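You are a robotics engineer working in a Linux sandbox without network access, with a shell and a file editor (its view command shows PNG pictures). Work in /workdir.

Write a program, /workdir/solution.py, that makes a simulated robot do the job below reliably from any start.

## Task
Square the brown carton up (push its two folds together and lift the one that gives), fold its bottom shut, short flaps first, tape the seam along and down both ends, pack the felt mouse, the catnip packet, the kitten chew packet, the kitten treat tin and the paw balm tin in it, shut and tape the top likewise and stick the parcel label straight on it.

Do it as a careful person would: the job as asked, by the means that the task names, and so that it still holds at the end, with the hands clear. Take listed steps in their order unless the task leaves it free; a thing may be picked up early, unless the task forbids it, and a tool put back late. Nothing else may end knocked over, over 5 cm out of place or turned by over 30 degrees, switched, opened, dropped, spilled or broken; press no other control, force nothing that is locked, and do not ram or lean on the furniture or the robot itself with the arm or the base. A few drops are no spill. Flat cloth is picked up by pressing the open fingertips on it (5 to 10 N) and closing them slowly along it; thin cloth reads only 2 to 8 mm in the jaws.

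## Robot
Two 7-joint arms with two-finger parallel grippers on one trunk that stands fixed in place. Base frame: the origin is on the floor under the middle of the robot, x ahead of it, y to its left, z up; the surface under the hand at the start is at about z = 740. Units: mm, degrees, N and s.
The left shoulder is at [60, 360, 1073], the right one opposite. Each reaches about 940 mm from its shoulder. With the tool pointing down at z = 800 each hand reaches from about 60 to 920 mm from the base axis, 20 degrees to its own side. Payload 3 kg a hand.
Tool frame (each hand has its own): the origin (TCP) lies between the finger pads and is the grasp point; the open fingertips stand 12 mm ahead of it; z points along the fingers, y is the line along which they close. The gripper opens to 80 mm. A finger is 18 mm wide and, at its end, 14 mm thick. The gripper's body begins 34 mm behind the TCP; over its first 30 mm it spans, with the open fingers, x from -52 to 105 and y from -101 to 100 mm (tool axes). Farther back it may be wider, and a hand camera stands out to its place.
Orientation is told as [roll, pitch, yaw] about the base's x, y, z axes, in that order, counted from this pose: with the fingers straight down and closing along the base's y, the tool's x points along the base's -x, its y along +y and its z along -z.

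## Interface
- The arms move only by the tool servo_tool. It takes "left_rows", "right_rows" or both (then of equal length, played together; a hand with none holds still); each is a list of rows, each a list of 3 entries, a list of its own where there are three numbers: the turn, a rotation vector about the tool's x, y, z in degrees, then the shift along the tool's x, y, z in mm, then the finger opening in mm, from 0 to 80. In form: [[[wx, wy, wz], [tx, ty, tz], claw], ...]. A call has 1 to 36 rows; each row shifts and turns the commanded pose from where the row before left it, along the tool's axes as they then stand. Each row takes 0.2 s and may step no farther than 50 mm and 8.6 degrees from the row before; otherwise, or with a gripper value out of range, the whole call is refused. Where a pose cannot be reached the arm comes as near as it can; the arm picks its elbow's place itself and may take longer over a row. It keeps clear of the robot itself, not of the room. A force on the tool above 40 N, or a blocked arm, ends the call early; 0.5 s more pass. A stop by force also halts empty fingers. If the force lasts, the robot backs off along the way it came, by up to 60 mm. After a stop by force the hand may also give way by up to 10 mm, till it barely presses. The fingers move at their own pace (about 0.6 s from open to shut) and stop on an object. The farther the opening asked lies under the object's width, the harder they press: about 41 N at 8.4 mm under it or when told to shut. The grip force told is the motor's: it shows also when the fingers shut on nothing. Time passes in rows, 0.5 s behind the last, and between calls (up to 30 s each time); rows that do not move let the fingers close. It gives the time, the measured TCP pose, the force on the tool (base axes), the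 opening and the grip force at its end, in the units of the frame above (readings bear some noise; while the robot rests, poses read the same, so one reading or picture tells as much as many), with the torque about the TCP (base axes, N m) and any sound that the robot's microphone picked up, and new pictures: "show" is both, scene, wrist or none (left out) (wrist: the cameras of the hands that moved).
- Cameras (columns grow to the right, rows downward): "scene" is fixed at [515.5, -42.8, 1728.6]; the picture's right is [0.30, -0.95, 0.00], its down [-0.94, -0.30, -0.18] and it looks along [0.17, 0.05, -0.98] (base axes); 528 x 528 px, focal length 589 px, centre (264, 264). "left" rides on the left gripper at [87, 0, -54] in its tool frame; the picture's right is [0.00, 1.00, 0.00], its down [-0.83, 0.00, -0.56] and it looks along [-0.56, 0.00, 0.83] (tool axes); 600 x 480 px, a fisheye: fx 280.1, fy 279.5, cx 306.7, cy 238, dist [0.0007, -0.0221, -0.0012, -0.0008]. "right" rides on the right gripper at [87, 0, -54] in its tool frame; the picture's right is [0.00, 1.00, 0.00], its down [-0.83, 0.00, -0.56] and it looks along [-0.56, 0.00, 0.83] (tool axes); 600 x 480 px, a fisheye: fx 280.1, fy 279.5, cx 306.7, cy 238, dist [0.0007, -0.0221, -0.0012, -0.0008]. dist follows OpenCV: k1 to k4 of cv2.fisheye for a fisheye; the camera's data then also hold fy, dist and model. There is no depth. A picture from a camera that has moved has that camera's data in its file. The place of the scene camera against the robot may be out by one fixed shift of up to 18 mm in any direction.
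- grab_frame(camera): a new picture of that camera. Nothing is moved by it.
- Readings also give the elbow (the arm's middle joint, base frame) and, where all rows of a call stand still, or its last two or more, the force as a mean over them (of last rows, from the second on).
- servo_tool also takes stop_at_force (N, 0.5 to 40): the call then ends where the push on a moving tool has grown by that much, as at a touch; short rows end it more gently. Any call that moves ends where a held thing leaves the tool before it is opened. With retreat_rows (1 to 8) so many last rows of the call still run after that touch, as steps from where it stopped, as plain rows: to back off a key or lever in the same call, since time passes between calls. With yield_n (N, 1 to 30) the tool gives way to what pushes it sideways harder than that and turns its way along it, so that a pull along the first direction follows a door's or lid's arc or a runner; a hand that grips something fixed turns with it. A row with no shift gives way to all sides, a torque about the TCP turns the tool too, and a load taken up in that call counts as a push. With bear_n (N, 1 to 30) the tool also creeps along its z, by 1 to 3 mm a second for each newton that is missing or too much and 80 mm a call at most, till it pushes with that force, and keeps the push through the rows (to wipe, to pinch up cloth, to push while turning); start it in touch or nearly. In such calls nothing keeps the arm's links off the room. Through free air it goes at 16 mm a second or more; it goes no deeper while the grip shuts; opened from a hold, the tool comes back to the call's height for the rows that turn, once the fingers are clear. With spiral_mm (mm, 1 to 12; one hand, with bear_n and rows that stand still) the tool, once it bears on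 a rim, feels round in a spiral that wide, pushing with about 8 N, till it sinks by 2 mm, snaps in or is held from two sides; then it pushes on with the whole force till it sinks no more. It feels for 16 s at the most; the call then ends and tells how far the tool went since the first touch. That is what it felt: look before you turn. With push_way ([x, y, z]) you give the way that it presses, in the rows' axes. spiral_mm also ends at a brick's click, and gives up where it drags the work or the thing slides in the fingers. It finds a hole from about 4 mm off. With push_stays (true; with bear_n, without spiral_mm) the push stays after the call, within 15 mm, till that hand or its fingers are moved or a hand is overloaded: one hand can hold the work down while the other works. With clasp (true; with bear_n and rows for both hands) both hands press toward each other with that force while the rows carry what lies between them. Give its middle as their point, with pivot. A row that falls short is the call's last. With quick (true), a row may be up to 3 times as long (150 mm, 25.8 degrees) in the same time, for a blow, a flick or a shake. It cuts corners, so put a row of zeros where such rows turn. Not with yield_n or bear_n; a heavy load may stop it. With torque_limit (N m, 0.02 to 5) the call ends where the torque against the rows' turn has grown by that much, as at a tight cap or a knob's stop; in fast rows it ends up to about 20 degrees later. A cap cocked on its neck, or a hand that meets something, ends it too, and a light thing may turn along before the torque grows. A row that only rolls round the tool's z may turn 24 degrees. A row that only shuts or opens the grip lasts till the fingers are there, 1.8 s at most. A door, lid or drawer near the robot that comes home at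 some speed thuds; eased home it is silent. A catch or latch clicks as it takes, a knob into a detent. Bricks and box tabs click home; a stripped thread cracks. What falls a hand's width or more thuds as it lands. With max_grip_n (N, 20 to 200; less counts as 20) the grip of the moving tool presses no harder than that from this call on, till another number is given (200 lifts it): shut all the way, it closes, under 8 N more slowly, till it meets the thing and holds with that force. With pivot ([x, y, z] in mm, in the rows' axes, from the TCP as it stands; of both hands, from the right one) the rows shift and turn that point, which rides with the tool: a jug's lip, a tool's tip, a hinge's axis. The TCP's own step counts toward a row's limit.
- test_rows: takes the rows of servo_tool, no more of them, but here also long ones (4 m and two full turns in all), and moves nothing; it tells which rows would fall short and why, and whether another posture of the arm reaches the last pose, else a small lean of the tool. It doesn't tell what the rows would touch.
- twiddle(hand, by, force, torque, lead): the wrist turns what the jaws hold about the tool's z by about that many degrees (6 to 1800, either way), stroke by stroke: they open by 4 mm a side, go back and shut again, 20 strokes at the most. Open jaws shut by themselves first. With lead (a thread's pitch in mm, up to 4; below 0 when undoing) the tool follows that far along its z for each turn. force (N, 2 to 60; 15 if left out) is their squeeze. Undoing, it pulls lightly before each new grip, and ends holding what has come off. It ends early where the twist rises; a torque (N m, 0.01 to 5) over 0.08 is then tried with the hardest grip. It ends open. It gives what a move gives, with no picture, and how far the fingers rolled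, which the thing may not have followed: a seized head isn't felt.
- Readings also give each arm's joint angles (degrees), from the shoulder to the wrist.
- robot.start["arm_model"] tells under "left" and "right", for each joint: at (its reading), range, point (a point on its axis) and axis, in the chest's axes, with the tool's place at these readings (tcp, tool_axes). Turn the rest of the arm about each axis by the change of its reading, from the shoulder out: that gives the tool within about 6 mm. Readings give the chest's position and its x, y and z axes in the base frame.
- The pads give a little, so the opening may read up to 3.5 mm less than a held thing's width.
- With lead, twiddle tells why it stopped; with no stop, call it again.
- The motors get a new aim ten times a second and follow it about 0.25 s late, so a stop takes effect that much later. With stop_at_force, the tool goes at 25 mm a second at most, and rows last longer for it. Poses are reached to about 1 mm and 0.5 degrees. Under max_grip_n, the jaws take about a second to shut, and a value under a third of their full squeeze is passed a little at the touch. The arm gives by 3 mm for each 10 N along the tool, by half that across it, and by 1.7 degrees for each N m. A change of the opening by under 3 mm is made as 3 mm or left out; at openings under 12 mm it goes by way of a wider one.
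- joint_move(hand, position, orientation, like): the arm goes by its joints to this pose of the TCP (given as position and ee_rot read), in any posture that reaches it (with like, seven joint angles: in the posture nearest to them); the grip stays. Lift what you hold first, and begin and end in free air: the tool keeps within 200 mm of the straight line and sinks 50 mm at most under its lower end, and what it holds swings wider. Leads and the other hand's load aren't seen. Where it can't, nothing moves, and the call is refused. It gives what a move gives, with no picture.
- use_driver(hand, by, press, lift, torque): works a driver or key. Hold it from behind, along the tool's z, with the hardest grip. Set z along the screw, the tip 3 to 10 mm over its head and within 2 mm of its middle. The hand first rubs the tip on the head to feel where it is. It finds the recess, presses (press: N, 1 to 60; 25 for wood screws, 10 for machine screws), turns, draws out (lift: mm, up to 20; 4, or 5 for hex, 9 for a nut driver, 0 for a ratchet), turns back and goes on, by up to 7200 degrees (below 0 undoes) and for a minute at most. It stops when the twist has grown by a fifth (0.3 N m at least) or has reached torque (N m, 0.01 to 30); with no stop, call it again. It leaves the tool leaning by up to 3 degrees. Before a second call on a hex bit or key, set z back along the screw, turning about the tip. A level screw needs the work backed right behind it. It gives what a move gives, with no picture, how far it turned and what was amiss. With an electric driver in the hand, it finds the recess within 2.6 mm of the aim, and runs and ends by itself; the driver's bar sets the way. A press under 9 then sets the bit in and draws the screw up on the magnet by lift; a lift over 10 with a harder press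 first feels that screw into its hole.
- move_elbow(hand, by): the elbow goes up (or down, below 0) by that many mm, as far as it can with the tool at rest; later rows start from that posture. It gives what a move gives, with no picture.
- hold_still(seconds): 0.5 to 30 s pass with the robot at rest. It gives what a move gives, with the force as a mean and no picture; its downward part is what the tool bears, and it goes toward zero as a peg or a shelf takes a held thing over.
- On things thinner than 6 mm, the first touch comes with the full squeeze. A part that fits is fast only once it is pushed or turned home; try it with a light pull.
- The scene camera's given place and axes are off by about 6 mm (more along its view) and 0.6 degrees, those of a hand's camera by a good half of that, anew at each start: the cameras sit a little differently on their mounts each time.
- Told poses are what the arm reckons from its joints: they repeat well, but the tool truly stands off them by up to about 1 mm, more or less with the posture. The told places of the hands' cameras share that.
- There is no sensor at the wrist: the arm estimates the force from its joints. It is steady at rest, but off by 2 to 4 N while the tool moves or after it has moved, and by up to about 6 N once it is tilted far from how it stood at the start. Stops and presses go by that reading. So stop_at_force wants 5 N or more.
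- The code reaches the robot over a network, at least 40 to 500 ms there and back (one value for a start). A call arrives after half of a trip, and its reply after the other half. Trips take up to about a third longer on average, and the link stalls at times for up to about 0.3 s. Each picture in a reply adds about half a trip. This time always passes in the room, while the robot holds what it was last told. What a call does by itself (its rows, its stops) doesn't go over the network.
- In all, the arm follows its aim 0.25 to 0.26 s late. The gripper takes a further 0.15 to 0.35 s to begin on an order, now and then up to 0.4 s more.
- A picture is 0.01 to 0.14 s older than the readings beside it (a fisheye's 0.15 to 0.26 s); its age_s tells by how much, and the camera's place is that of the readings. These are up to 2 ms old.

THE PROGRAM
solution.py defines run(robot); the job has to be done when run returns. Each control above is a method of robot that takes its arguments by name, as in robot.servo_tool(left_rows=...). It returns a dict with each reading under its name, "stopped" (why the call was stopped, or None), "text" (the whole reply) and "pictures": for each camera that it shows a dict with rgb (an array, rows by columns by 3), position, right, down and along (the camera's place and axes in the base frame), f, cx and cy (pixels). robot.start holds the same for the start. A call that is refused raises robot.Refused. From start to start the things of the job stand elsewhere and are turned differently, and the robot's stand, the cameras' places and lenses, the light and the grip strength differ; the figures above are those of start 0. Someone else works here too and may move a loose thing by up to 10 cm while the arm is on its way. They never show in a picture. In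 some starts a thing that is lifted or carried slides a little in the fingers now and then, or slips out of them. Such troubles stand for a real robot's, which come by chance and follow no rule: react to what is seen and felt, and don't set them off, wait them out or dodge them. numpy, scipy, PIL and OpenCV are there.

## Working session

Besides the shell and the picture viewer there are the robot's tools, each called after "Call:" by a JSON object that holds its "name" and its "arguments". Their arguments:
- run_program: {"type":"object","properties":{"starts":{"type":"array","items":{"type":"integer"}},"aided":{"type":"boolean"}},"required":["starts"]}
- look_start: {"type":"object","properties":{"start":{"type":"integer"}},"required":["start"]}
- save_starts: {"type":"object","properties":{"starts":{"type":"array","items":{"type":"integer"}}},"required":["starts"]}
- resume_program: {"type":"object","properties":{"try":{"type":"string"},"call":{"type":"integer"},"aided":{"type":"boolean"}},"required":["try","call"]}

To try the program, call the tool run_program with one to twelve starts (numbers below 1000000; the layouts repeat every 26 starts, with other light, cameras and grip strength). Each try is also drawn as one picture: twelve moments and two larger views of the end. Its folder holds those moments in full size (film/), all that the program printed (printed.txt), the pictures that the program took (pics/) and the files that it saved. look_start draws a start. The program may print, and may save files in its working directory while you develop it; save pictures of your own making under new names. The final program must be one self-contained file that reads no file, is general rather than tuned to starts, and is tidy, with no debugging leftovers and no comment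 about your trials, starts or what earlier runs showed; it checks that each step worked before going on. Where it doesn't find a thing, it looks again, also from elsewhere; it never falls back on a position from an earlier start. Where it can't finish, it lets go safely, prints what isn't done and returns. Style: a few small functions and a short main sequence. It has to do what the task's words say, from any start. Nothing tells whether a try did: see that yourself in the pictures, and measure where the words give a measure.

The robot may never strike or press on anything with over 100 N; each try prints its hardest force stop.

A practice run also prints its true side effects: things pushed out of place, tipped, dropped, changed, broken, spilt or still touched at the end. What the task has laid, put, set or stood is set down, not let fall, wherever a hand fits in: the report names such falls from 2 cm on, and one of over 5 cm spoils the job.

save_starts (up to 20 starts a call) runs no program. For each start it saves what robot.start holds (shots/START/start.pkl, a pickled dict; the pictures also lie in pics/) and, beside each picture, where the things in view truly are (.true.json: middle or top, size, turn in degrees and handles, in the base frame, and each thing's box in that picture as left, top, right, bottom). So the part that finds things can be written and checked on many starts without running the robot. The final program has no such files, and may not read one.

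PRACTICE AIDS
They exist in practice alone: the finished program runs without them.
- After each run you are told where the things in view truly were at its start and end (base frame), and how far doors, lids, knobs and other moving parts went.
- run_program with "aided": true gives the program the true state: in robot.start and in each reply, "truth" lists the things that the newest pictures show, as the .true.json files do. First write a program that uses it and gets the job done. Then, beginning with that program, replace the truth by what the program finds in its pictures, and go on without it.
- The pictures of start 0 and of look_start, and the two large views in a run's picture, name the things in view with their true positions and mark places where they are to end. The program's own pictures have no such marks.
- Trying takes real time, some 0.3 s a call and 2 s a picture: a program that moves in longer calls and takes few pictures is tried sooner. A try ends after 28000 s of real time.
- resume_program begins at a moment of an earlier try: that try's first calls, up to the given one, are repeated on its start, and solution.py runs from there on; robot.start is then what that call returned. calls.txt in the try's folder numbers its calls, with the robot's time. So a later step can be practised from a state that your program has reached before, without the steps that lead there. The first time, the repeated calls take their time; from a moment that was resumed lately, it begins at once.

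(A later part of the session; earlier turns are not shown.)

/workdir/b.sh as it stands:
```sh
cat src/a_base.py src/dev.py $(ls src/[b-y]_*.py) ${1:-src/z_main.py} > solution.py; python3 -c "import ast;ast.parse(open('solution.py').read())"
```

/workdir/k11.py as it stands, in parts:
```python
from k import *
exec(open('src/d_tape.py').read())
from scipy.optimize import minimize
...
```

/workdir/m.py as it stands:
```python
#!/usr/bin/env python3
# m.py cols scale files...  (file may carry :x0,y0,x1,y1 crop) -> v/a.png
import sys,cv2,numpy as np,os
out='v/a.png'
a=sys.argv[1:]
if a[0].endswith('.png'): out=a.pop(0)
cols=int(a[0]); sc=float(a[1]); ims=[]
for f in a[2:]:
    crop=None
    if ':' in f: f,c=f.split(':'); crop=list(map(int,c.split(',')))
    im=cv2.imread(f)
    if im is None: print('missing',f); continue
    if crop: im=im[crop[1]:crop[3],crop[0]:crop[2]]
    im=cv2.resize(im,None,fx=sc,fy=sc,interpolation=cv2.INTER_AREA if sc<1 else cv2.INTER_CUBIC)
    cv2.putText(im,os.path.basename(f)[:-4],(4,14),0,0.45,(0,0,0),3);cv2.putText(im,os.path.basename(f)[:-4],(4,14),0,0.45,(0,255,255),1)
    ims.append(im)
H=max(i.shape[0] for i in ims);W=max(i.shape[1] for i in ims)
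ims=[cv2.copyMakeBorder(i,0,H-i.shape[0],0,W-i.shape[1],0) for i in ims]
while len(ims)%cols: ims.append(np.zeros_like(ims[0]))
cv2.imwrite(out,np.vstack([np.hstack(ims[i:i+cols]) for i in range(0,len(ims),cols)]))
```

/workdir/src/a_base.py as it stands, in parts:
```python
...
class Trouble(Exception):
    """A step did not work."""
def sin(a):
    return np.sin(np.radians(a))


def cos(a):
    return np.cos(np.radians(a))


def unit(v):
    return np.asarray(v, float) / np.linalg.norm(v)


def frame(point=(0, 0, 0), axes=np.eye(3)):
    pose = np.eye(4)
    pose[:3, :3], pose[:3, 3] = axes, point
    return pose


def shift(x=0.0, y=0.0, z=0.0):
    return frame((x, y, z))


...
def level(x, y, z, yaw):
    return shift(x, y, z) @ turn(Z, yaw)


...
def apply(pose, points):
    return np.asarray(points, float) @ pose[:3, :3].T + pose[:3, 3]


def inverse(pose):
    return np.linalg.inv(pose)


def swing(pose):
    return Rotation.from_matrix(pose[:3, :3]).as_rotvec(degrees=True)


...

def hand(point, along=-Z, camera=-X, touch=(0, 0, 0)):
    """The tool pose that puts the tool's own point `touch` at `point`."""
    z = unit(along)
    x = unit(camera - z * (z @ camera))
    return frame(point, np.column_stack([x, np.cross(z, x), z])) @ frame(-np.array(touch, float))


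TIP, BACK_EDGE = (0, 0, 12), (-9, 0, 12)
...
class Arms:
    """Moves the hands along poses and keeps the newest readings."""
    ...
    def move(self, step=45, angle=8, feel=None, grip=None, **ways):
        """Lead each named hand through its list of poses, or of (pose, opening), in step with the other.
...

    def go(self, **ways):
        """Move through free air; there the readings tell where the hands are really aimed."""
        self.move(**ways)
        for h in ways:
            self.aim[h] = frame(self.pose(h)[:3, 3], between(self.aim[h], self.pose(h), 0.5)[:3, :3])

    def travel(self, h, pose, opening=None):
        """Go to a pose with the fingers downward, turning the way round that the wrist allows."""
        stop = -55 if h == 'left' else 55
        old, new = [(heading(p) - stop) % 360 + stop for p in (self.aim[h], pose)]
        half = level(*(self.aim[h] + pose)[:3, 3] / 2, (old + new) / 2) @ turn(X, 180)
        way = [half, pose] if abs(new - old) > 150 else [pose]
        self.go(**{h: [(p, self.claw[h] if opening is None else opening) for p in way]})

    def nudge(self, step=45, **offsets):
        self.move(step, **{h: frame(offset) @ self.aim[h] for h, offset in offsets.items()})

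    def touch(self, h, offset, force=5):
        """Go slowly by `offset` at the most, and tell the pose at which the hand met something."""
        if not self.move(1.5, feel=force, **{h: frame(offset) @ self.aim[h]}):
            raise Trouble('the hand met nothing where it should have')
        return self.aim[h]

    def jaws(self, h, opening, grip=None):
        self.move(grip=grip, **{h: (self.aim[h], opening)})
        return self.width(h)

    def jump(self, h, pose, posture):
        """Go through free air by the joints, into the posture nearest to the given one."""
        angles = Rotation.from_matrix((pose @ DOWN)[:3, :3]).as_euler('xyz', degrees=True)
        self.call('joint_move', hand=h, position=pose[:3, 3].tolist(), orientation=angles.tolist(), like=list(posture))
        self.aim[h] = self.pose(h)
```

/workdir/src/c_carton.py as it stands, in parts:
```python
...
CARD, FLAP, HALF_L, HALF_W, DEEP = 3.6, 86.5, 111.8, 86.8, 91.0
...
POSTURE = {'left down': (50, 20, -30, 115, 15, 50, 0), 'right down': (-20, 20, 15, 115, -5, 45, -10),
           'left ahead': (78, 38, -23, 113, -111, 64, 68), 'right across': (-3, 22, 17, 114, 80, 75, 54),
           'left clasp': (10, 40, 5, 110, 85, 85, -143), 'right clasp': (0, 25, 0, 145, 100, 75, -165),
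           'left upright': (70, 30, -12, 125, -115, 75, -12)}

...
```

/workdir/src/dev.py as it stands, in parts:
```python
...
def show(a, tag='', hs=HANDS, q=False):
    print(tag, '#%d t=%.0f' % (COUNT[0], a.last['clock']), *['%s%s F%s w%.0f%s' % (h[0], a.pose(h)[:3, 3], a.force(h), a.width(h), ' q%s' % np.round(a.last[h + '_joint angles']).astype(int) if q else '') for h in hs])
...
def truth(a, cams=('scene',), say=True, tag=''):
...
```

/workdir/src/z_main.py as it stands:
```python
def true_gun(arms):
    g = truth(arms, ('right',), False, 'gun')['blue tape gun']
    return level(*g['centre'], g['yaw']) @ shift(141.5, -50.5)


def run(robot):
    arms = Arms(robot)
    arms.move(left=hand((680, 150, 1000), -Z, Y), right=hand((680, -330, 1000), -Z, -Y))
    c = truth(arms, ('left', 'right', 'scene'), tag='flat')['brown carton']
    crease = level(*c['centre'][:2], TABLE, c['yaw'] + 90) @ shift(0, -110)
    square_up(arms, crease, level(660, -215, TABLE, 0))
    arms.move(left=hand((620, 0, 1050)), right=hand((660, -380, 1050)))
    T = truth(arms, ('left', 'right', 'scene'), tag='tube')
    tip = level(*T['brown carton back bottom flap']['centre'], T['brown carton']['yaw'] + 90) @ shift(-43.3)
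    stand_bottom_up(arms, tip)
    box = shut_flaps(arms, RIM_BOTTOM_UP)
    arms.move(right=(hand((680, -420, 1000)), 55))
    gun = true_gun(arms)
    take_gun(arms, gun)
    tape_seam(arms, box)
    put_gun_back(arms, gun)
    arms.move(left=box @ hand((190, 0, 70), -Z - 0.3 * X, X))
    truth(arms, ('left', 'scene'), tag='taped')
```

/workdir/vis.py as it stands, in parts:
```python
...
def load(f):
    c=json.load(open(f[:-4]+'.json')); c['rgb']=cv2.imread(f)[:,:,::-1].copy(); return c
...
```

View /workdir/v/a.png

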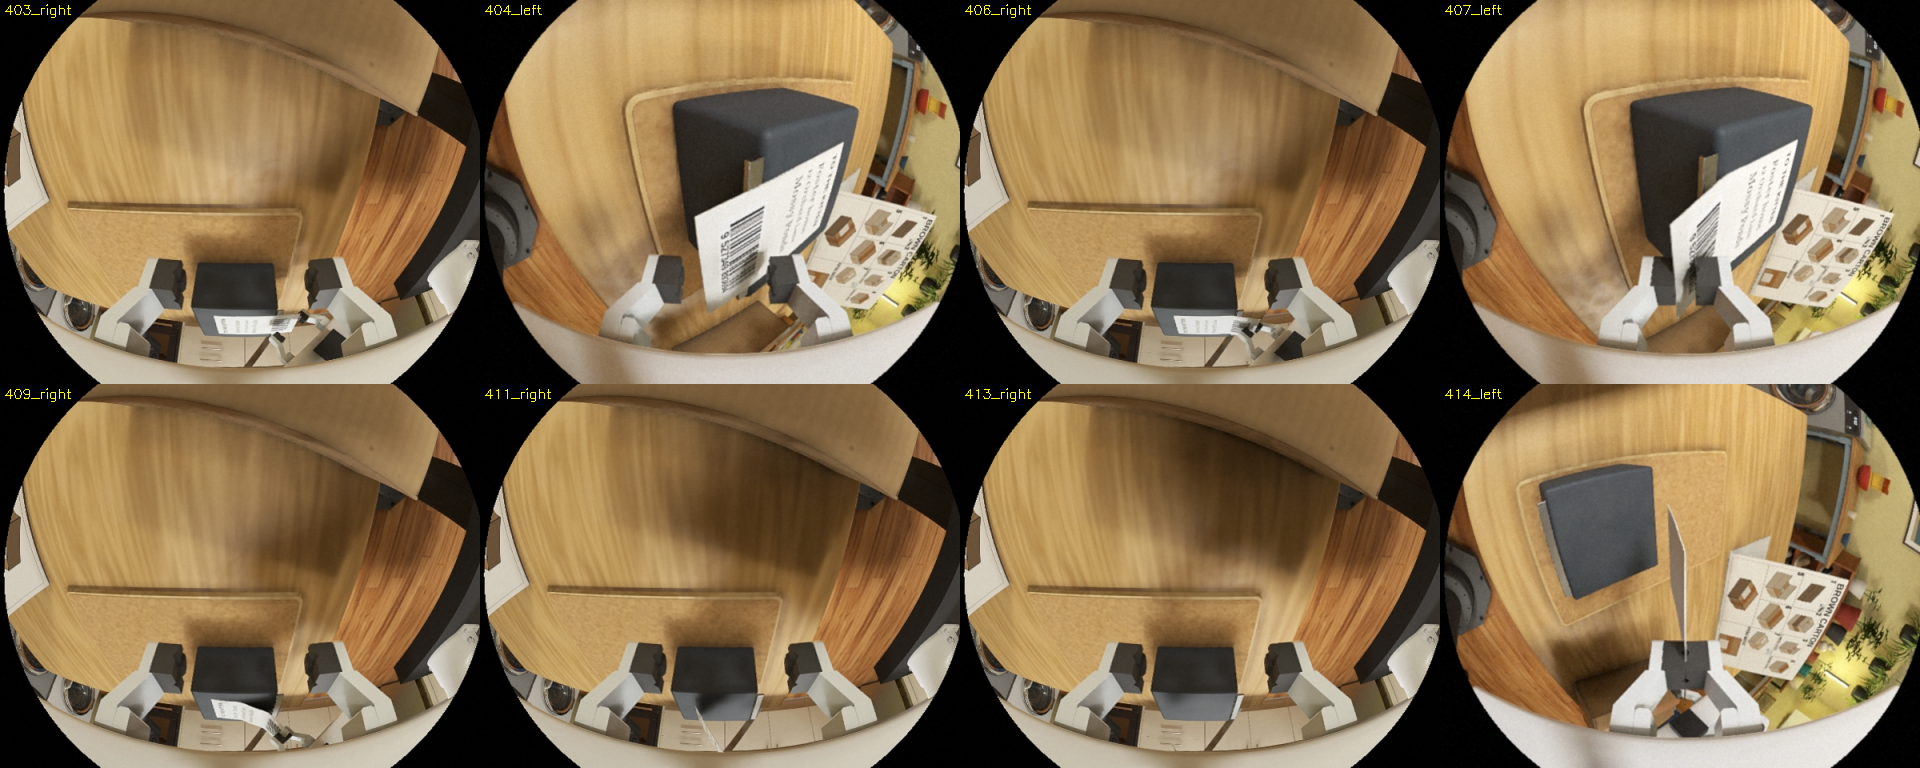

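```bash
cd /workdir && tail -2 runs/065_start104/calls.txt; cat > t_main.py <<'E'
def lab(arms, cams=('right',)):
    e = truth(arms, cams, False, 'label').get('parcel label'); show(arms, '', ('left',), q=True)
    if e: print('   ', apply(inverse(BOX), e['centre']), e['yaw'], e['tilt'], e['foot_top_z'])


BOX = level(574.5, -120, 832.5, -18)
def run(robot):
    arms = Arms(robot); arms.claw['left'] = 0
    box = BOX
    slope = X * cos(50) - Z * sin(50)
    def held(angle, chord=100, rise=0):
        return box @ hand((57 - chord * cos(angle), -43, CARD / 2 + rise + chord * sin(angle)), slope, Y, TIP)
    arms.go(right=[hand((600, -100, 1050), -Z, -Y), box @ hand((10, -260, 60), -Z * cos(25) + Y * sin(25), -Y)])
    arms.go(left=[held(61, 102, 70), held(61, 102, 15)])
    lab(arms, ('right', 'left'))
    arms.move(3, left=held(61, 102, -2))
    lab(arms)
    arms.move(5, left=[held(a, 99) for a in (55, 48, 40, 32)])
    lab(arms)
    arms.move(5, left=[held(a, 99) for a in (25, 18, 11)])
    lab(arms, ('right', 'left'))
    arms.jaws('left', 14)
    lab(arms, ('right', 'left'))
    arms.move(4, left=box @ shift(-30) @ inverse(box) @ arms.aim['left'])
    lab(arms, ('right', 'left'))
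    arms.move(8, left=box @ shift(-30, 0, 50) @ inverse(box) @ arms.aim['left'])
    lab(arms, ('right', 'left'))
E
sh b.sh t_main.py
```

```text
350 809.3 s grab_frame
351 809.9 s grab_frame
```

Call:
{"name": "resume_program", "arguments": {"try": "065_start104", "call": 351, "aided": true}}

```text
start 104: the program ran to its end; ended at 840 s after 20 calls; force stops 0; side effects: none; picture: runs/066_start104/film.png
truly, at the start (base frame, mm): brown carton middle [666.0, -18.0, 742.0], turned -90.0 degrees; felt mouse middle [661.0, 173.0, 762.0], turned 0.0 degrees; brown carton inside top [627.0, -18.0, 828.0], turned -90.0 degrees; catnip packet middle [836.0, 313.0, 766.0], turned -88.0 degrees; kitten chew packet middle [752.0, 315.0, 767.0], turned -93.0 degrees; kitten treat tin middle [836.0, 193.0, 771.0], turned -90.0 degrees; paw balm tin middle [756.0, 215.0, 764.0], turned -90.0 degrees; parcel label middle [583.0, 297.0, 825.0], turned -90.0 degrees; label feeder middle [609.0, 297.0, 787.0], turned -90.0 degrees; goods board middle [700.0, 255.0, 745.0], turned -90.0 degrees; brown carton back bottom flap middle [576.0, -188.0, 752.0], turned to 0.0 degrees (shut 90.0, open 0.0); brown carton front bottom flap middle [577.0, -18.0, 742.0], turned to 0.0 degrees (shut 90.0, open 0.0); brown carton left bottom flap middle [581.0, 7.0, 749.0], turned to 0.0 degrees (shut 90.0, open 0.0); brown carton back wall middle [665.0, -188.0, 752.0], turned to 178.0 degrees (shut 90.0, open 0.0); brown carton left wall middle [666.0, 7.0, 749.0], turned to 2.0 degrees (shut 90.0, open 0.0); tea towel middle [450.0, 702.0, 882.0], its own corners [[283.0, 815.0, 880.0], [285.0, 811.0, 882.0], [292.0, 812.0, 883.0], [296.0, 812.0, 886.0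]], 27% lying open
truly, at the end (base frame, mm): brown carton middle [530.0, -201.0, 787.0], turned 157.0 degrees; parcel label middle [542.0, -160.0, 835.0], turned -113.0 degrees; brown carton right top flap middle [499.0, -92.0, 829.0], turned to 89.9 degrees (shut 90.0, open 0.0); brown carton front top flap middle [547.0, -161.0, 833.0], turned to 90.2 degrees (shut 90.0, open 0.0); brown carton right wall middle [459.0, -76.0, 787.0], turned to 87.7 degrees (shut 90.0, open 0.0); brown carton back top flap middle [576.0, -79.0, 833.0], turned to 90.1 degrees (shut 90.0, open 0.0); brown carton left top flap middle [624.0, -148.0, 829.0], turned to 89.9 degrees (shut 90.0, open 0.0); brown carton back wall middle [592.0, -39.0, 787.0], turned to 92.3 degrees (shut 90.0, open 0.0); brown carton back bottom flap middle [576.0, -79.0, 742.0], turned to 90.0 degrees (shut 90.0, open 0.0); brown carton left wall middle [664.0, -164.0, 787.0], turned to 87.7 degrees (shut 90.0, open 0.0); tape gun board middle [745.0, -449.0, 745.0], turned -76.0 degrees; blue tape gun middle [744.0, -449.0, 779.0], turned 16.0 degrees
truly, parts that move: brown carton back bottom flap turns from 90 (shut) to 0 (open) degrees: 0 at the start, 0 to 90 on the way, 90 at the end; brown carton front bottom flap turns from 90 (shut) to 0 (open) degrees: 0 at the start, 0 to 0 on the way, 0 at the end; brown carton left bottom flap turns from 90 (shut) to 0 (open) degrees: 0 at the start, 0 to 0 on the way, 0 at the end; brown carton back wall turns from 90 (shut) to 0 (open) degrees: 178 at the start, 92.3 to 178 on the way, 92.3 at the end; brown carton left wall turns from 90 (shut) to 0 (open) degrees: 2 at the start, 2 to 87.7 on the way, 87.7 at the end; brown carton left top flap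 turns from 90 (shut) to 0 (open) degrees: 89.9 at the start, 89.9 to 89.9 on the way, 89.9 at the end; brown carton front top flap turns from 90 (shut) to 0 (open) degrees: 90.2 at the start, 90.2 to 90.2 on the way, 90.2 at the end; brown carton back top flap turns from 90 (shut) to 0 (open) degrees: 90.2 at the start, 90.1 to 90.2 on the way, 90.1 at the end
 #4 t=817 l[ 561.  -161.1  949.1] F[-1.8 -2.2 -0.9] w0 q[ 20  33  30 104 -80  30   0]
    [ 29.6 -44.   69.5] -108.0 59 [854.0, 950.0]
 #6 t=821 l[ 561.6 -161.4  930.9] F[-0.6 -1.9 -0.2] w0 q[ 21  34  29 103 -82  29   2]
    [ 30.8 -44.7  51.5] -108.0 59 [836.0, 931.0]
 #8 t=825 l[ 528.3 -150.1  895.8] F[-0.7 -2.7  0.2] w0 q[ 23  34  27 108 -89  29  11]
    [ 10.6 -43.9  32.5] -108.0 32 [835.0, 896.0]
 #11 t=828 l[ 516.  -146.3  863.9] F[ 1.9 -1.2  2.9] w0 q[ 24  36  25 109 -95  28  18]
    [  2.4 -44.4  16.5] -108.0 0 [835.0, 864.0]
 #14 t=831 l[ 515.7 -146.3  862.8] F[-0.1 -1.5 -0.8] w14 q[ 24  36  25 109 -96  28  18]
    [ -0.8 -44.4  14.5] -108.0 0 [835.0, 858.0]
 #17 t=834 l[ 487.4 -137.   862.1] F[ 1.1 -3.2 -0.5] w14 q[ 25  33  26 114 -98  29  23]
    [-18.5 -48.1   2.5] -113.0 0 [835.0, 836.0]
 #20 t=838 l[ 459.  -127.4  911.7] F[ 0.3 -3.2 -3.2] w14 q[ 24  23  28 121 -90  28  19]
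    [-18.5 -48.1   2.5] -113.0 0 [835.0, 836.0]
```

```bash
cd /workdir && cd runs/066_start104/pics; f=$(ls *.png | tail -12); cd /workdir; ./m.py 4 0.8 $(for i in $f; do echo runs/066_start104/pics/$i; done | tail -8)
```

```text
(no output)
```

View /workdir/v/a.png

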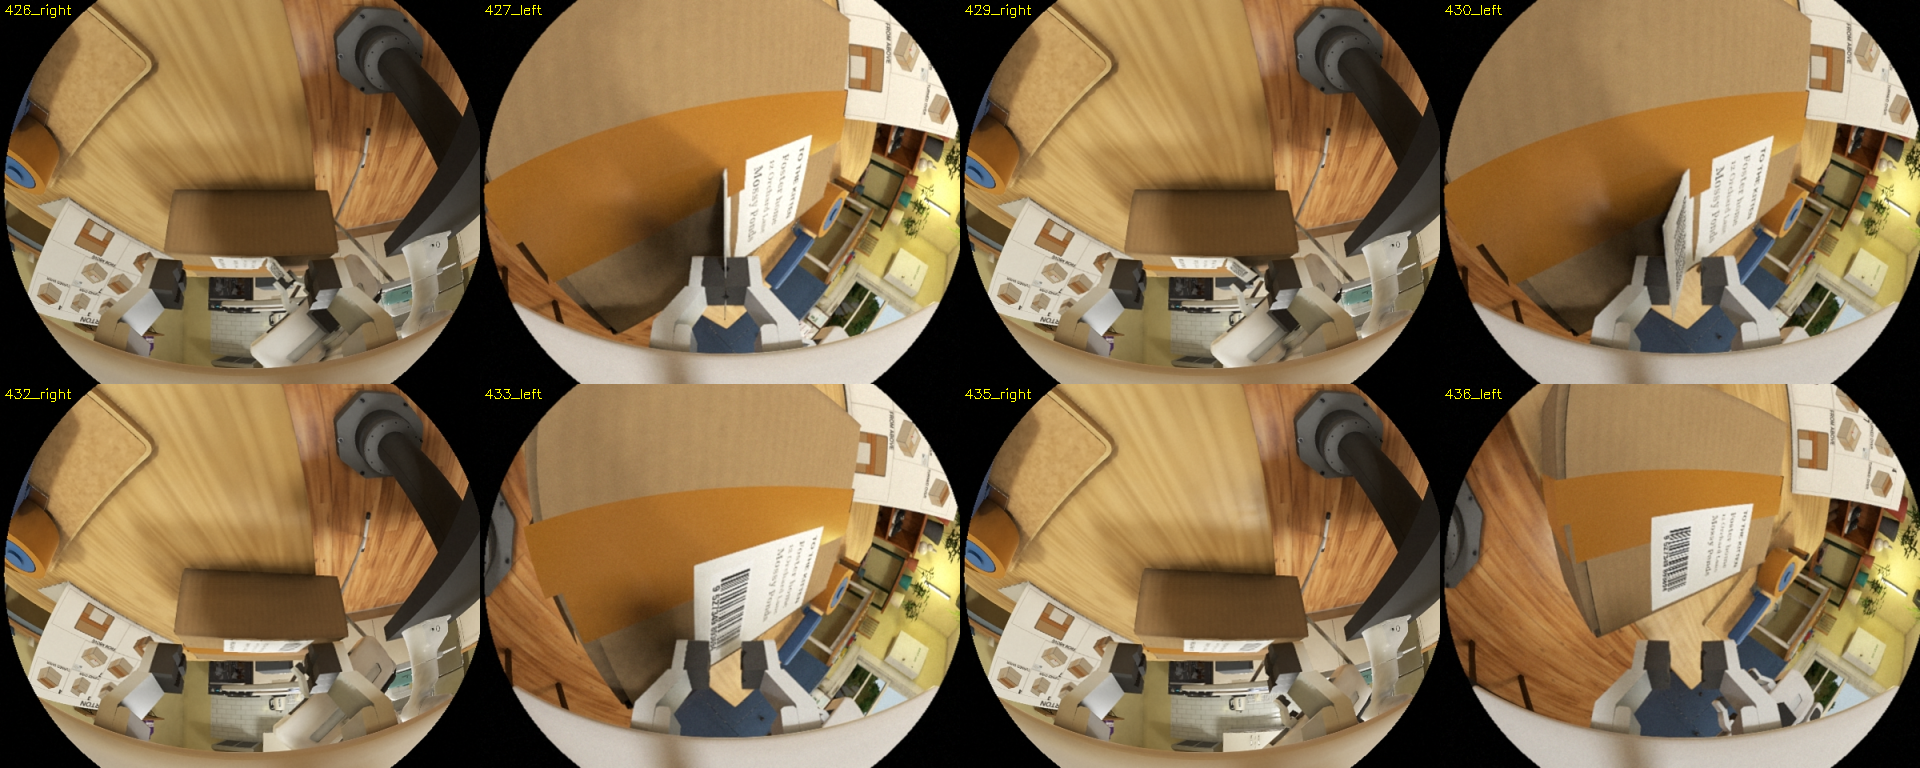

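```bash
cd /workdir && cat > src/f_label.py <<'E'
# The label. Its frame lies in its middle, x toward the end that is not overhanging.
LABEL_HALF, LABEL_ROW = 57.0, -43.0
SLOPE = X * cos(50) - Z * sin(50)


def take_label(arms, label):
    """Pinch the end that overhangs the feeder and peel the label off."""
    pinch = label @ hand((6 - LABEL_HALF, 0, 10), SLOPE, Y)
    arms.jump('left', shift(-30, 0, 120) @ pinch, POSTURE['left label'])
    arms.go(left=(label @ shift(-40, 0, 20) @ inverse(label) @ pinch, 40))
    arms.go(step=8, left=label @ shift(-40) @ inverse(label) @ pinch)
    if arms.move(5, feel=8, left=pinch):
        raise Trouble('the hand met something on its way to the label')
    arms.move(left=[(pinch, 12)] * 3 + [(shift(z=3) @ pinch, 0)] * 5, grip=200)
    show(arms, 'pinch', ('left',))  # DEV
    arms.move(6, left=[label @ shift(x, 0, z) @ inverse(label) @ pinch for x, z in ((15, 40), (45, 95))])
    arms.go(left=shift(z=150) @ pinch)


def stick_label(arms, box):
    """Lay the hanging label on the front flap from its far end, hold it there while the fingers come off the glue, and wipe it on."""
    def held(angle, chord=99, rise=0):
        return box @ hand((LABEL_HALF - chord * cos(angle), LABEL_ROW, CARD / 2 + rise + chord * sin(angle)), SLOPE, Y, TIP)

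    def wiper(x, z):
        return box @ hand((x, LABEL_ROW, CARD / 2 + z), -Z * cos(25) - X * sin(25), X, (9, 0, 12))

    arms.go(left=[held(61, 102, 70), held(61, 102, 15)])
    arms.move(3, left=held(61, 102, -2))
    arms.move(5, left=[held(angle) for angle in (55, 48, 40, 32, 25, 18, 12)])
    arms.travel('right', box @ hand((130, -130, 130), -Z, X), 44)
    arms.go(right=[wiper(90, 60), wiper(50, 8)])
    depth = apply(inverse(box), arms.touch('right', -20 * Z)[:3, 3])[2] - apply(inverse(box), wiper(50, 0)[:3, 3])[2]
    arms.nudge(2, right=-2 * Z)
    show(arms, 'held %.1f' % depth, q=True)  # DEV
    arms.jaws('left', 14)
    arms.move(3, left=box @ shift(-30) @ inverse(box) @ arms.aim['left'])
    arms.go(left=[box @ shift(-30, y, z) @ inverse(box) @ arms.aim['left'] for y, z in ((0, 60), (330, 150))])
    arms.move(8, right=[wiper(-50, depth - 1.5), (wiper(-50, 6), 44), (wiper(-50, 6), 8), wiper(-50, 6), wiper(-50, 6), wiper(-50, depth - 1.5), wiper(50, depth - 1.5)])
    show(arms, 'wiped', q=True)  # DEV
    arms.go(right=[wiper(50, 30), box @ hand((60, -43, 130), -Z, X)])


E
python3 - <<'E'
s=open('/workdir/src/c_carton.py').read()
s=s.replace("'left upright': (70, 30, -12, 125, -115, 75, -12)}","'left upright': (70, 30, -12, 125, -115, 75, -12), 'left label': (-60, 25, 65, 150, -135, 27, 25)}")
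open('/workdir/src/c_carton.py','w').write(s)
E
cat > t_main.py <<'E'
def run(robot):
    arms = Arms(robot)
    box = level(574.5, -120, 832.5, -18)
    label = level(583, 297, 825, 0)
    arms.travel('right', hand((680, -400, 1000), -Z, -Y))
    arms.go(left=hand((520, 297, 1000)))
    take_label(arms, label)
    truth(arms, ('left',), tag='peeled')
    stick_label(arms, box)
    T = truth(arms, ('right',), tag='labelled')
    print(T['parcel label'], apply(inverse(box), T['parcel label']['centre']))
E
sh b.sh t_main.py
```

```text
(no output)
```

Call:
{"name": "resume_program", "arguments": {"try": "063_start104", "call": 330, "aided": true}}

```text
start 104: the program crashed; ended at 789 s after 5 calls; force stops 0; side effects: none; picture: runs/067_start104/film.png
truly, at the start (base frame, mm): brown carton middle [666.0, -18.0, 742.0], turned -90.0 degrees; felt mouse middle [661.0, 173.0, 762.0], turned 0.0 degrees; brown carton inside top [627.0, -18.0, 828.0], turned -90.0 degrees; catnip packet middle [836.0, 313.0, 766.0], turned -88.0 degrees; kitten chew packet middle [752.0, 315.0, 767.0], turned -93.0 degrees; kitten treat tin middle [836.0, 193.0, 771.0], turned -90.0 degrees; paw balm tin middle [756.0, 215.0, 764.0], turned -90.0 degrees; parcel label middle [583.0, 297.0, 825.0], turned -90.0 degrees; label feeder middle [609.0, 297.0, 787.0], turned -90.0 degrees; goods board middle [700.0, 255.0, 745.0], turned -90.0 degrees; brown carton back bottom flap middle [576.0, -188.0, 752.0], turned to 0.0 degrees (shut 90.0, open 0.0); brown carton front bottom flap middle [577.0, -18.0, 742.0], turned to 0.0 degrees (shut 90.0, open 0.0); brown carton left bottom flap middle [581.0, 7.0, 749.0], turned to 0.0 degrees (shut 90.0,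 open 0.0); brown carton back wall middle [665.0, -188.0, 752.0], turned to 178.0 degrees (shut 90.0, open 0.0); brown carton left wall middle [666.0, 7.0, 749.0], turned to 2.0 degrees (shut 90.0, open 0.0); tea towel middle [450.0, 702.0, 882.0], its own corners [[283.0, 815.0, 880.0], [285.0, 811.0, 882.0], [292.0, 812.0, 883.0], [296.0, 812.0, 886.0]], 27% lying open
truly, at the end (base frame, mm): brown carton middle [551.0, -203.0, 787.0], turned 162.0 degrees; parcel label middle [583.0, 297.0, 825.0], turned -90.0 degrees; label feeder middle [609.0, 297.0, 787.0], turned -90.0 degrees; goods board middle [700.0, 255.0, 745.0], turned -90.0 degrees; blue tape gun middle [744.0, -449.0, 779.0], turned 16.0 degrees; tape gun board middle [745.0, -449.0, 745.0], turned -76.0 degrees; brown carton left top flap middle [640.0, -142.0, 829.0], turned to 89.9 degrees (shut 90.0, open 0.0); brown carton front top flap middle [564.0, -162.0, 833.0], turned to 90.2 degrees (shut 90.0, open 0.0); brown carton left wall middle [681.0, -154.0, 787.0], turned to 87.7 degrees (shut 90.0, open 0.0); brown carton back wall middle [598.0, -36.0, 787.0], turned to 92.3 degrees (shut 90.0, open 0.0); brown carton back top flap middle [585.0, -77.0, 833.0], turned to 90.2 degrees (shut 90.0, open 0.0); brown carton right wall middle [468.0, -85.0, 787.0], turned to 87.7 degrees (shut 90.0, open 0.0); brown carton right top flap middle [510.0, -97.0, 829.0], turned to 89.9 degrees (shut 90.0, open 0.0); ironing board middle [350.0, 700.0, 439.0], turned 0.0 degrees
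truly, parts that move: brown carton back bottom flap turns from 90 (shut) to 0 (open) degrees: 0 at the start, 0 to 0 on the way, 0 at the end; brown carton front bottom flap turns from 90 (shut) to 0 (open) degrees: 0 at the start, 0 to 0 on the way, 0 at the end; brown carton left bottom flap turns from 90 (shut) to 0 (open) degrees: 0 at the start, 0 to 0 on the way, 0 at the end; brown carton back wall turns from 90 (shut) to 0 (open) degrees: 178 at the start, 92.3 to 178 on the way, 92.3 at the end; brown carton left wall turns from 90 (shut) to 0 (open) degrees: 2 at the start, 2 to 87.7 on the way, 87.7 at the end; brown carton left top flap turns from 90 (shut) to 0 (open) degrees: 89.9 at the start, 89.9 to 89.9 on the way, 89.9 at the end; brown carton front top flap turns from 90 (shut) to 0 (open) degrees: 90.2 at the start, 90.2 to 90.2 on the way, 90.2 at the end; brown carton back top flap turns from 90 (shut) to 0 (open) degrees: 90.2 at the start, 90.2 to 90.2 on the way, 90.2 at the end
Traceback (most recent call last):
  File "solution.py", line 646, in run
    take_label(arms, label)
    ~~~~~~~~~~^^^^^^^^^^^^^
  File "solution.py", line 607, in take_label
    arms.go(step=8, left=label @ shift(-40) @ inverse(label) @ pinch)
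    ~~~~~~~^^^^^^^^^^^^^^^^^^^^^^^^^^^^^^^^^^^^^^^^^^^^^^^^^^^^^^^^^^
  File "solution.py", line 142, in go
    self.aim[h] = frame(self.pose(h)[:3, 3], between(self.aim[h], self.pose(h), 0.5)[:3, :3])
                        ~~~~~~~~~^^^
  File "solution.py", line 90, in pose
    axes = Rotation.from_euler('xyz', self.last[h + '_ee_rot'], degrees=True).as_matrix()
                                      ~~~~~~~~~^^^^^^^^^^^^^^^
KeyError: 'step_ee_rot'
```

```bash
cd /workdir && python3 - <<'E'
import re
s=open('src/a_base.py').read()
s=s.replace('''    def go(self, **ways):
        """Move through free air; there the readings tell where the hands are really aimed."""
        self.move(**ways)''','''    def go(self, step=45, **ways):
        """Move through free air; there the readings tell where the hands are really aimed."""
        self.move(step, **ways)''')
s=s.replace('''def swing(pose):''','''def along(base, x=0.0, y=0.0, z=0.0):
    """A shift along the axes of `base`."""
    return frame(base[:3, :3] @ (x, y, z))


def swing(pose):''')
s=s.replace("def hand(point, along=-Z","def hand(point, pointing=-Z").replace("z = unit(along)","z = unit(pointing)")
open('src/a_base.py','w').write(s)
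for f in ('src/c_carton.py','src/d_tape.py','src/f_label.py'):
    s=open(f).read()
    s=re.sub(r"(\w+) @ shift\(([^()]*)\) @ inverse\(\1\)",r"along(\1, \2)",s)
    open(f,'w').write(s)
E
grep -n "along(" src/*.py | cut -c1-170; sh b.sh t_main.py
```

```text
src/a_base.py:60:def along(base, x=0.0, y=0.0, z=0.0):
src/c_carton.py:190:    arms.move(right=[along(box, 0, -25, 25) @ on_face(35)] + [on_face(a) for a in (25, 35, 45, 55, 65, 75, 83, 88, 91, 94)])
src/c_carton.py:196:    arms.move(right=[along(box, 0, -out, up) @ on_face(94) for out, up in ((20, 40), (150, 140))])
src/f_label.py:10:    arms.go(left=(along(label, -40, 0, 20) @ pinch, 40))
src/f_label.py:11:    arms.go(step=8, left=along(label, -40) @ pinch)
src/f_label.py:16:    arms.move(6, left=[along(label, x, 0, z) @ pinch for x, z in ((15, 40), (45, 95))])
src/f_label.py:37:    arms.move(3, left=along(box, -30) @ arms.aim['left'])
src/f_label.py:38:    arms.go(left=[along(box, -30, y, z) @ arms.aim['left'] for y, z in ((0, 60), (330, 150))])
```

Call:
{"name": "resume_program", "arguments": {"try": "063_start104", "call": 330, "aided": true}}

```text
start 104: the program ran to its end; ended at 840 s after 23 calls; force stops 0; side effects: none; picture: runs/068_start104/film.png
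truly, at the start (base frame, mm): brown carton middle [666.0, -18.0, 742.0], turned -90.0 degrees; felt mouse middle [661.0, 173.0, 762.0], turned 0.0 degrees; brown carton inside top [627.0, -18.0, 828.0], turned -90.0 degrees; catnip packet middle [836.0, 313.0, 766.0], turned -88.0 degrees; kitten chew packet middle [752.0, 315.0, 767.0], turned -93.0 degrees; kitten treat tin middle [836.0, 193.0, 771.0], turned -90.0 degrees; paw balm tin middle [756.0, 215.0, 764.0], turned -90.0 degrees; parcel label middle [583.0, 297.0, 825.0], turned -90.0 degrees; label feeder middle [609.0, 297.0, 787.0], turned -90.0 degrees; goods board middle [700.0, 255.0, 745.0], turned -90.0 degrees; brown carton back bottom flap middle [576.0, -188.0, 752.0], turned to 0.0 degrees (shut 90.0, open 0.0); brown carton front bottom flap middle [577.0, -18.0, 742.0], turned to 0.0 degrees (shut 90.0, open 0.0); brown carton left bottom flap middle [581.0, 7.0, 749.0], turned to 0.0 degrees (shut 90.0, open 0.0); brown carton back wall middle [665.0, -188.0, 752.0], turned to 178.0 degrees (shut 90.0, open 0.0); brown carton left wall middle [666.0, 7.0, 749.0], turned to 2.0 degrees (shut 90.0, open 0.0); tea towel middle [450.0, 702.0, 882.0], its own corners [[283.0, 815.0, 880.0], [285.0, 811.0, 882.0], [292.0, 812.0, 883.0], [296.0, 812.0, 886.0]], 27% lying open
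truly, at the end (base frame, mm): brown carton middle [552.0, -204.0, 787.0], turned 163.0 degrees; parcel label middle [561.0, -161.0, 835.0], turned -107.0 degrees; brown carton left top flap middle [639.0, -141.0, 829.0], turned to 89.9 degrees (shut 90.0, open 0.0); brown carton front top flap middle [564.0, -163.0, 833.0], turned to 90.1 degrees (shut 90.0, open 0.0); brown carton back top flap middle [583.0, -78.0, 833.0], turned to 90.1 degrees (shut 90.0, open 0.0); brown carton left wall middle [681.0, -152.0, 787.0], turned to 87.7 degrees (shut 90.0, open 0.0); brown carton right top flap middle [508.0, -99.0, 829.0], turned to 89.9 degrees (shut 90.0, open 0.0); brown carton back wall middle [595.0, -36.0, 787.0], turned to 92.3 degrees (shut 90.0, open 0.0); brown carton right wall middle [466.0, -88.0, 787.0], turned to 87.7 degrees (shut 90.0, open 0.0); label feeder middle [609.0, 297.0, 787.0], turned -90.0 degrees; goods board middle [700.0, 255.0, 745.0], turned -90.0 degrees; blue tape gun middle [744.0, -449.0, 779.0], turned 16.0 degrees; tape gun board middle [745.0, -449.0, 745.0], turned -76.0 degrees; carton leaflet middle [997.0, -78.0, 873.0], turned -93.0 degrees
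truly, parts that move: brown carton back bottom flap turns from 90 (shut) to 0 (open) degrees: 0 at the start, 0 to 0 on the way, 0 at the end; brown carton front bottom flap turns from 90 (shut) to 0 (open) degrees: 0 at the start, 0 to 0 on the way, 0 at the end; brown carton left bottom flap turns from 90 (shut) to 0 (open) degrees: 0 at the start, 0 to 0 on the way, 0 at the end; brown carton back wall turns from 90 (shut) to 0 (open) degrees: 178 at the start, 92.3 to 178 on the way, 92.3 at the end; brown carton left wall turns from 90 (shut) to 0 (open) degrees: 2 at the start, 2 to 87.7 on the way, 87.7 at the end; brown carton left top flap turns from 90 (shut) to 0 (open) degrees: 89.9 at the start, 89.9 to 89.9 on the way, 89.9 at the end; brown carton front top flap turns from 90 (shut) to 0 (open) degrees: 90.2 at the start, 90.1 to 90.2 on the way, 90.1 at the end; brown carton back top flap turns from 90 (shut) to 0 (open) degrees: 90.2 at the start, 90.1 to 90.2 on the way, 90.1 at the end
pinch #7 t=795 l[530.9 296.4 842.1] F[-2.6 -0.8  6.5] w6
  TRUE peeled #10 BTF:90 BW:92 C[551, -203, 787] y162 t90 FTF:90 LTF:90 LW:88 RTF:90 RW:88
held 1.2 #17 t=822 l[ 515.9 -146.1  865. ] F[-0.3 -3.3  0.4] w0 q[ 17  38  34 110 -99  33  18] r[ 606.2 -174.9  850.1] F[-2.4 -0.1  4.4] w44 q[ -13   38   31  103   -5   64 -143]
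wiped #21 t=837 l[ 560.3  187.  1013.2] F[-1.6 -1.9 -0.6] w14 q[  9  -4   2 149 -45  -7 -51] r[ 607.  -175.4  850.2] F[-1.8 -1.   5.5] w8 q[ -13   38   31  103   -5   64 -142]
  TRUE labelled #23 BTF:90 BW:92 C[552, -204, 787] y163 t90 FTF:90 LTF:90 LW:88 RTF:90 RW:88
{'name': 'parcel label', 'centre': [561.0, -161.0, 835.0], 'size': [76.0, 114.0, 0.0], 'yaw': -107.0, 'tilt': 0, 'foot_top_z': [835.0, 836.0]} [ -0.2 -43.2   2.5]
```

```bash
cd /workdir && sed -i 's/hand((6 - LABEL_HALF, 0, 10)/hand((9 - LABEL_HALF, 0, 10)/' src/f_label.py && cat > tab3.py <<'E'
import json,glob,pickle,numpy as np
for s in range(26):
    T={}
    for f in glob.glob(f'shots/{s}/pics/*.true.json'):
        d=json.load(open(f)); d=d if isinstance(d,list) else d.get('things',d)
        for e in d: T[e['name']]=e
    st=pickle.load(open(f'shots/{s}/start.pkl','rb'))
    def g(n):
        e=T.get(n); return '%4d %4d %4d'%(e['centre'][0],e['centre'][1],e['yaw']) if e else '      -       '
    print('%2d'%s,'C',g('brown carton'),'| gun',g('blue tape gun'),'| gb',g('tape gun board'),'| feed',g('label feeder'),'| leaf',g('carton leaflet'),'| L',np.round(st['left_position']).astype(int),'R',np.round(st['right_position']).astype(int))
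E
python3 tab3.py
```

```text
 0 C  666  -18  -90 | gun  740 -451   16 | gb       -        | feed  609  297  -90 | leaf       -        | L [ 534  293 1017] R [ 644 -230 1010]
 1 C  667   25 -110 | gun  687 -361    4 | gb       -        | feed  609  347  -90 | leaf       -        | L [ 450  324 1061] R [ 576 -144 1071]
 2 C  713  -43 -108 | gun       -        | gb       -        | feed  613  251  -91 | leaf       -        | L [ 568  319 1028] R [ 609 -190 1016]
 3 C  673  -16  -83 | gun       -        | gb       -        | feed  609  297  -90 | leaf       -        | L [ 501  326 1081] R [ 478  -79 1000]
 4 C  627  -23  -56 | gun       -        | gb       -        | feed  609  297  -90 | leaf       -        | L [ 618  322 1050] R [ 496 -167 1059]
 5 C  714  -48  -81 | gun       -        | gb       -        | feed       -        | leaf       -        | L [ 340  673 1001] R [ 614 -149 1089]
 6 C  720    2 -105 | gun  653 -383    3 | gb  657 -382  -89 | feed  609  297  -90 | leaf       -        | L [ 438  334 1024] R [ 656 -222 1085]
 7 C  706   19  -95 | gun       -        | gb       -        | feed  609  347  -90 | leaf       -        | L [ 442  354 1074] R [ 588 -102 1034]
 8 C  739   27 -111 | gun       -        | gb       -        | feed  659  347  -90 | leaf       -        | L [ 529  320 1035] R [ 647 -185 1083]
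 9 C  729   42 -104 | gun       -        | gb       -        | feed  659  347  -90 | leaf       -        | L [ 487  352 1077] R [ 590 -100 1058]
10 C  628  -12 -102 | gun       -        | gb       -        | feed  609  297  -90 | leaf       -        | L [ 548  286 1007] R [ 679 -146 1035]
11 C  705  -51 -102 | gun       -        | gb       -        | feed  609  247  -90 | leaf       -        | L [ 581  387 1054] R [ 550 -184 1018]
12 C  636  -48 -108 | gun       -        | gb       -        | feed  609  247  -90 | leaf       -        | L [ 609  264 1019] R [ 606 -131  987]
13 C  694 -104  -99 | gun       -        | gb       -        | feed  615  252  -90 | leaf       -        | L [ 571  307 1094] R [ 512 -218 1030]
14 C  632  -19  -75 | gun       -        | gb       -        | feed  609  297  -90 | leaf       -        | L [ 560  367 1045] R [ 566 -150 1071]
15 C  639  -89  -78 | gun       -        | gb       -        | feed  609  247  -90 | leaf       -        | L [ 494  282 1027] R [ 609 -282 1061]
16 C       -        | gun       -        | gb       -        | feed       -        | leaf       -        | L [ 341  673 1044] R [ 512 -181 1037]
17 C  705  -65 -100 | gun       -        | gb       -        | feed  659  247  -90 | leaf       -        | L [ 507  214 1074] R [ 478 -198  998]
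18 C  647  -37  -98 | gun       -        | gb       -        | feed  609  297  -90 | leaf       -        | L [ 519  331 1082] R [ 642 -130 1084]
19 C  632  -19  -83 | gun       -        | gb       -        | feed  609  297  -90 | leaf       -        | L [ 524  306 1028] R [ 479  -75 1047]
20 C  668  -23  -90 | gun       -        | gb       -        | feed  609  297  -90 | leaf       -        | L [ 524  292 1057] R [ 518 -132  993]
21 C  655  -10 -113 | gun       -        | gb       -        | feed  615  299  -90 | leaf       -        | L [580 331 994] R [ 661 -215 1018]
22 C  678  -39  -86 | gun       -        | gb       -        | feed  659  247  -90 | leaf       -        | L [ 510  266 1068] R [ 556 -224 1087]
23 C  630    5  -78 | gun       -        | gb       -        | feed  609  297  -90 | leaf       -        | L [502 394 987] R [ 614 -183 1078]
24 C  675   -8  -88 | gun       -        | gb       -        | feed  609  297  -90 | leaf       -        | L [ 458  312 1065] R [ 545 -143 1019]
25 C  636   -2 -100 | gun       -        | gb       -        | feed  609  297  -90 | leaf       -        | L [ 413  308 1038] R [ 559 -150 1046]
```

```bash
cd /workdir && ./m.py 3 1.9 $(for s in 0 1 2 3 4 5 6 7; do echo shots/$s/pics/000_left.png:130,290,470,440; done) $(for s in 0 1 2 3 4 5 6; do echo shots/$s/pics/000_right.png:130,290,470,440; done); cat shots/0/pics/000_left.json; python3 -c "
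import json
for s in range(8):
    c=json.load(open(f'shots/{s}/pics/000_left.json')); print(c['f'],c['fy'],c['cx'],c['cy'],c['dist'])"
```

```text
{"position": [447.8, 293.8, 1070.7], "right": [-0.0001, 1.0, -0.0003], "down": [0.8265, 0.0002, 0.5629], "along": [0.5629, -0.0002, -0.8265], "f": 280.1, "cx": 306.7, "cy": 238.0, "fy": 279.5, "dist": [0.0007, -0.0221, -0.0012, -0.0008], "model": "fisheye", "age_s": 0.231}280.1 279.5 306.7 238.0 [0.0007, -0.0221, -0.0012, -0.0008]
280.1 279.5 306.7 238.0 [0.0007, -0.0221, -0.0012, -0.0008]
280.1 279.5 306.7 238.0 [0.0007, -0.0221, -0.0012, -0.0008]
280.1 279.5 306.7 238.0 [0.0007, -0.0221, -0.0012, -0.0008]
280.1 279.5 306.7 238.0 [0.0007, -0.0221, -0.0012, -0.0008]
280.1 279.5 306.7 238.0 [0.0007, -0.0221, -0.0012, -0.0008]
280.1 279.5 306.7 238.0 [0.0007, -0.0221, -0.0012, -0.0008]
280.1 279.5 306.7 238.0 [0.0007, -0.0221, -0.0012, -0.0008]
```

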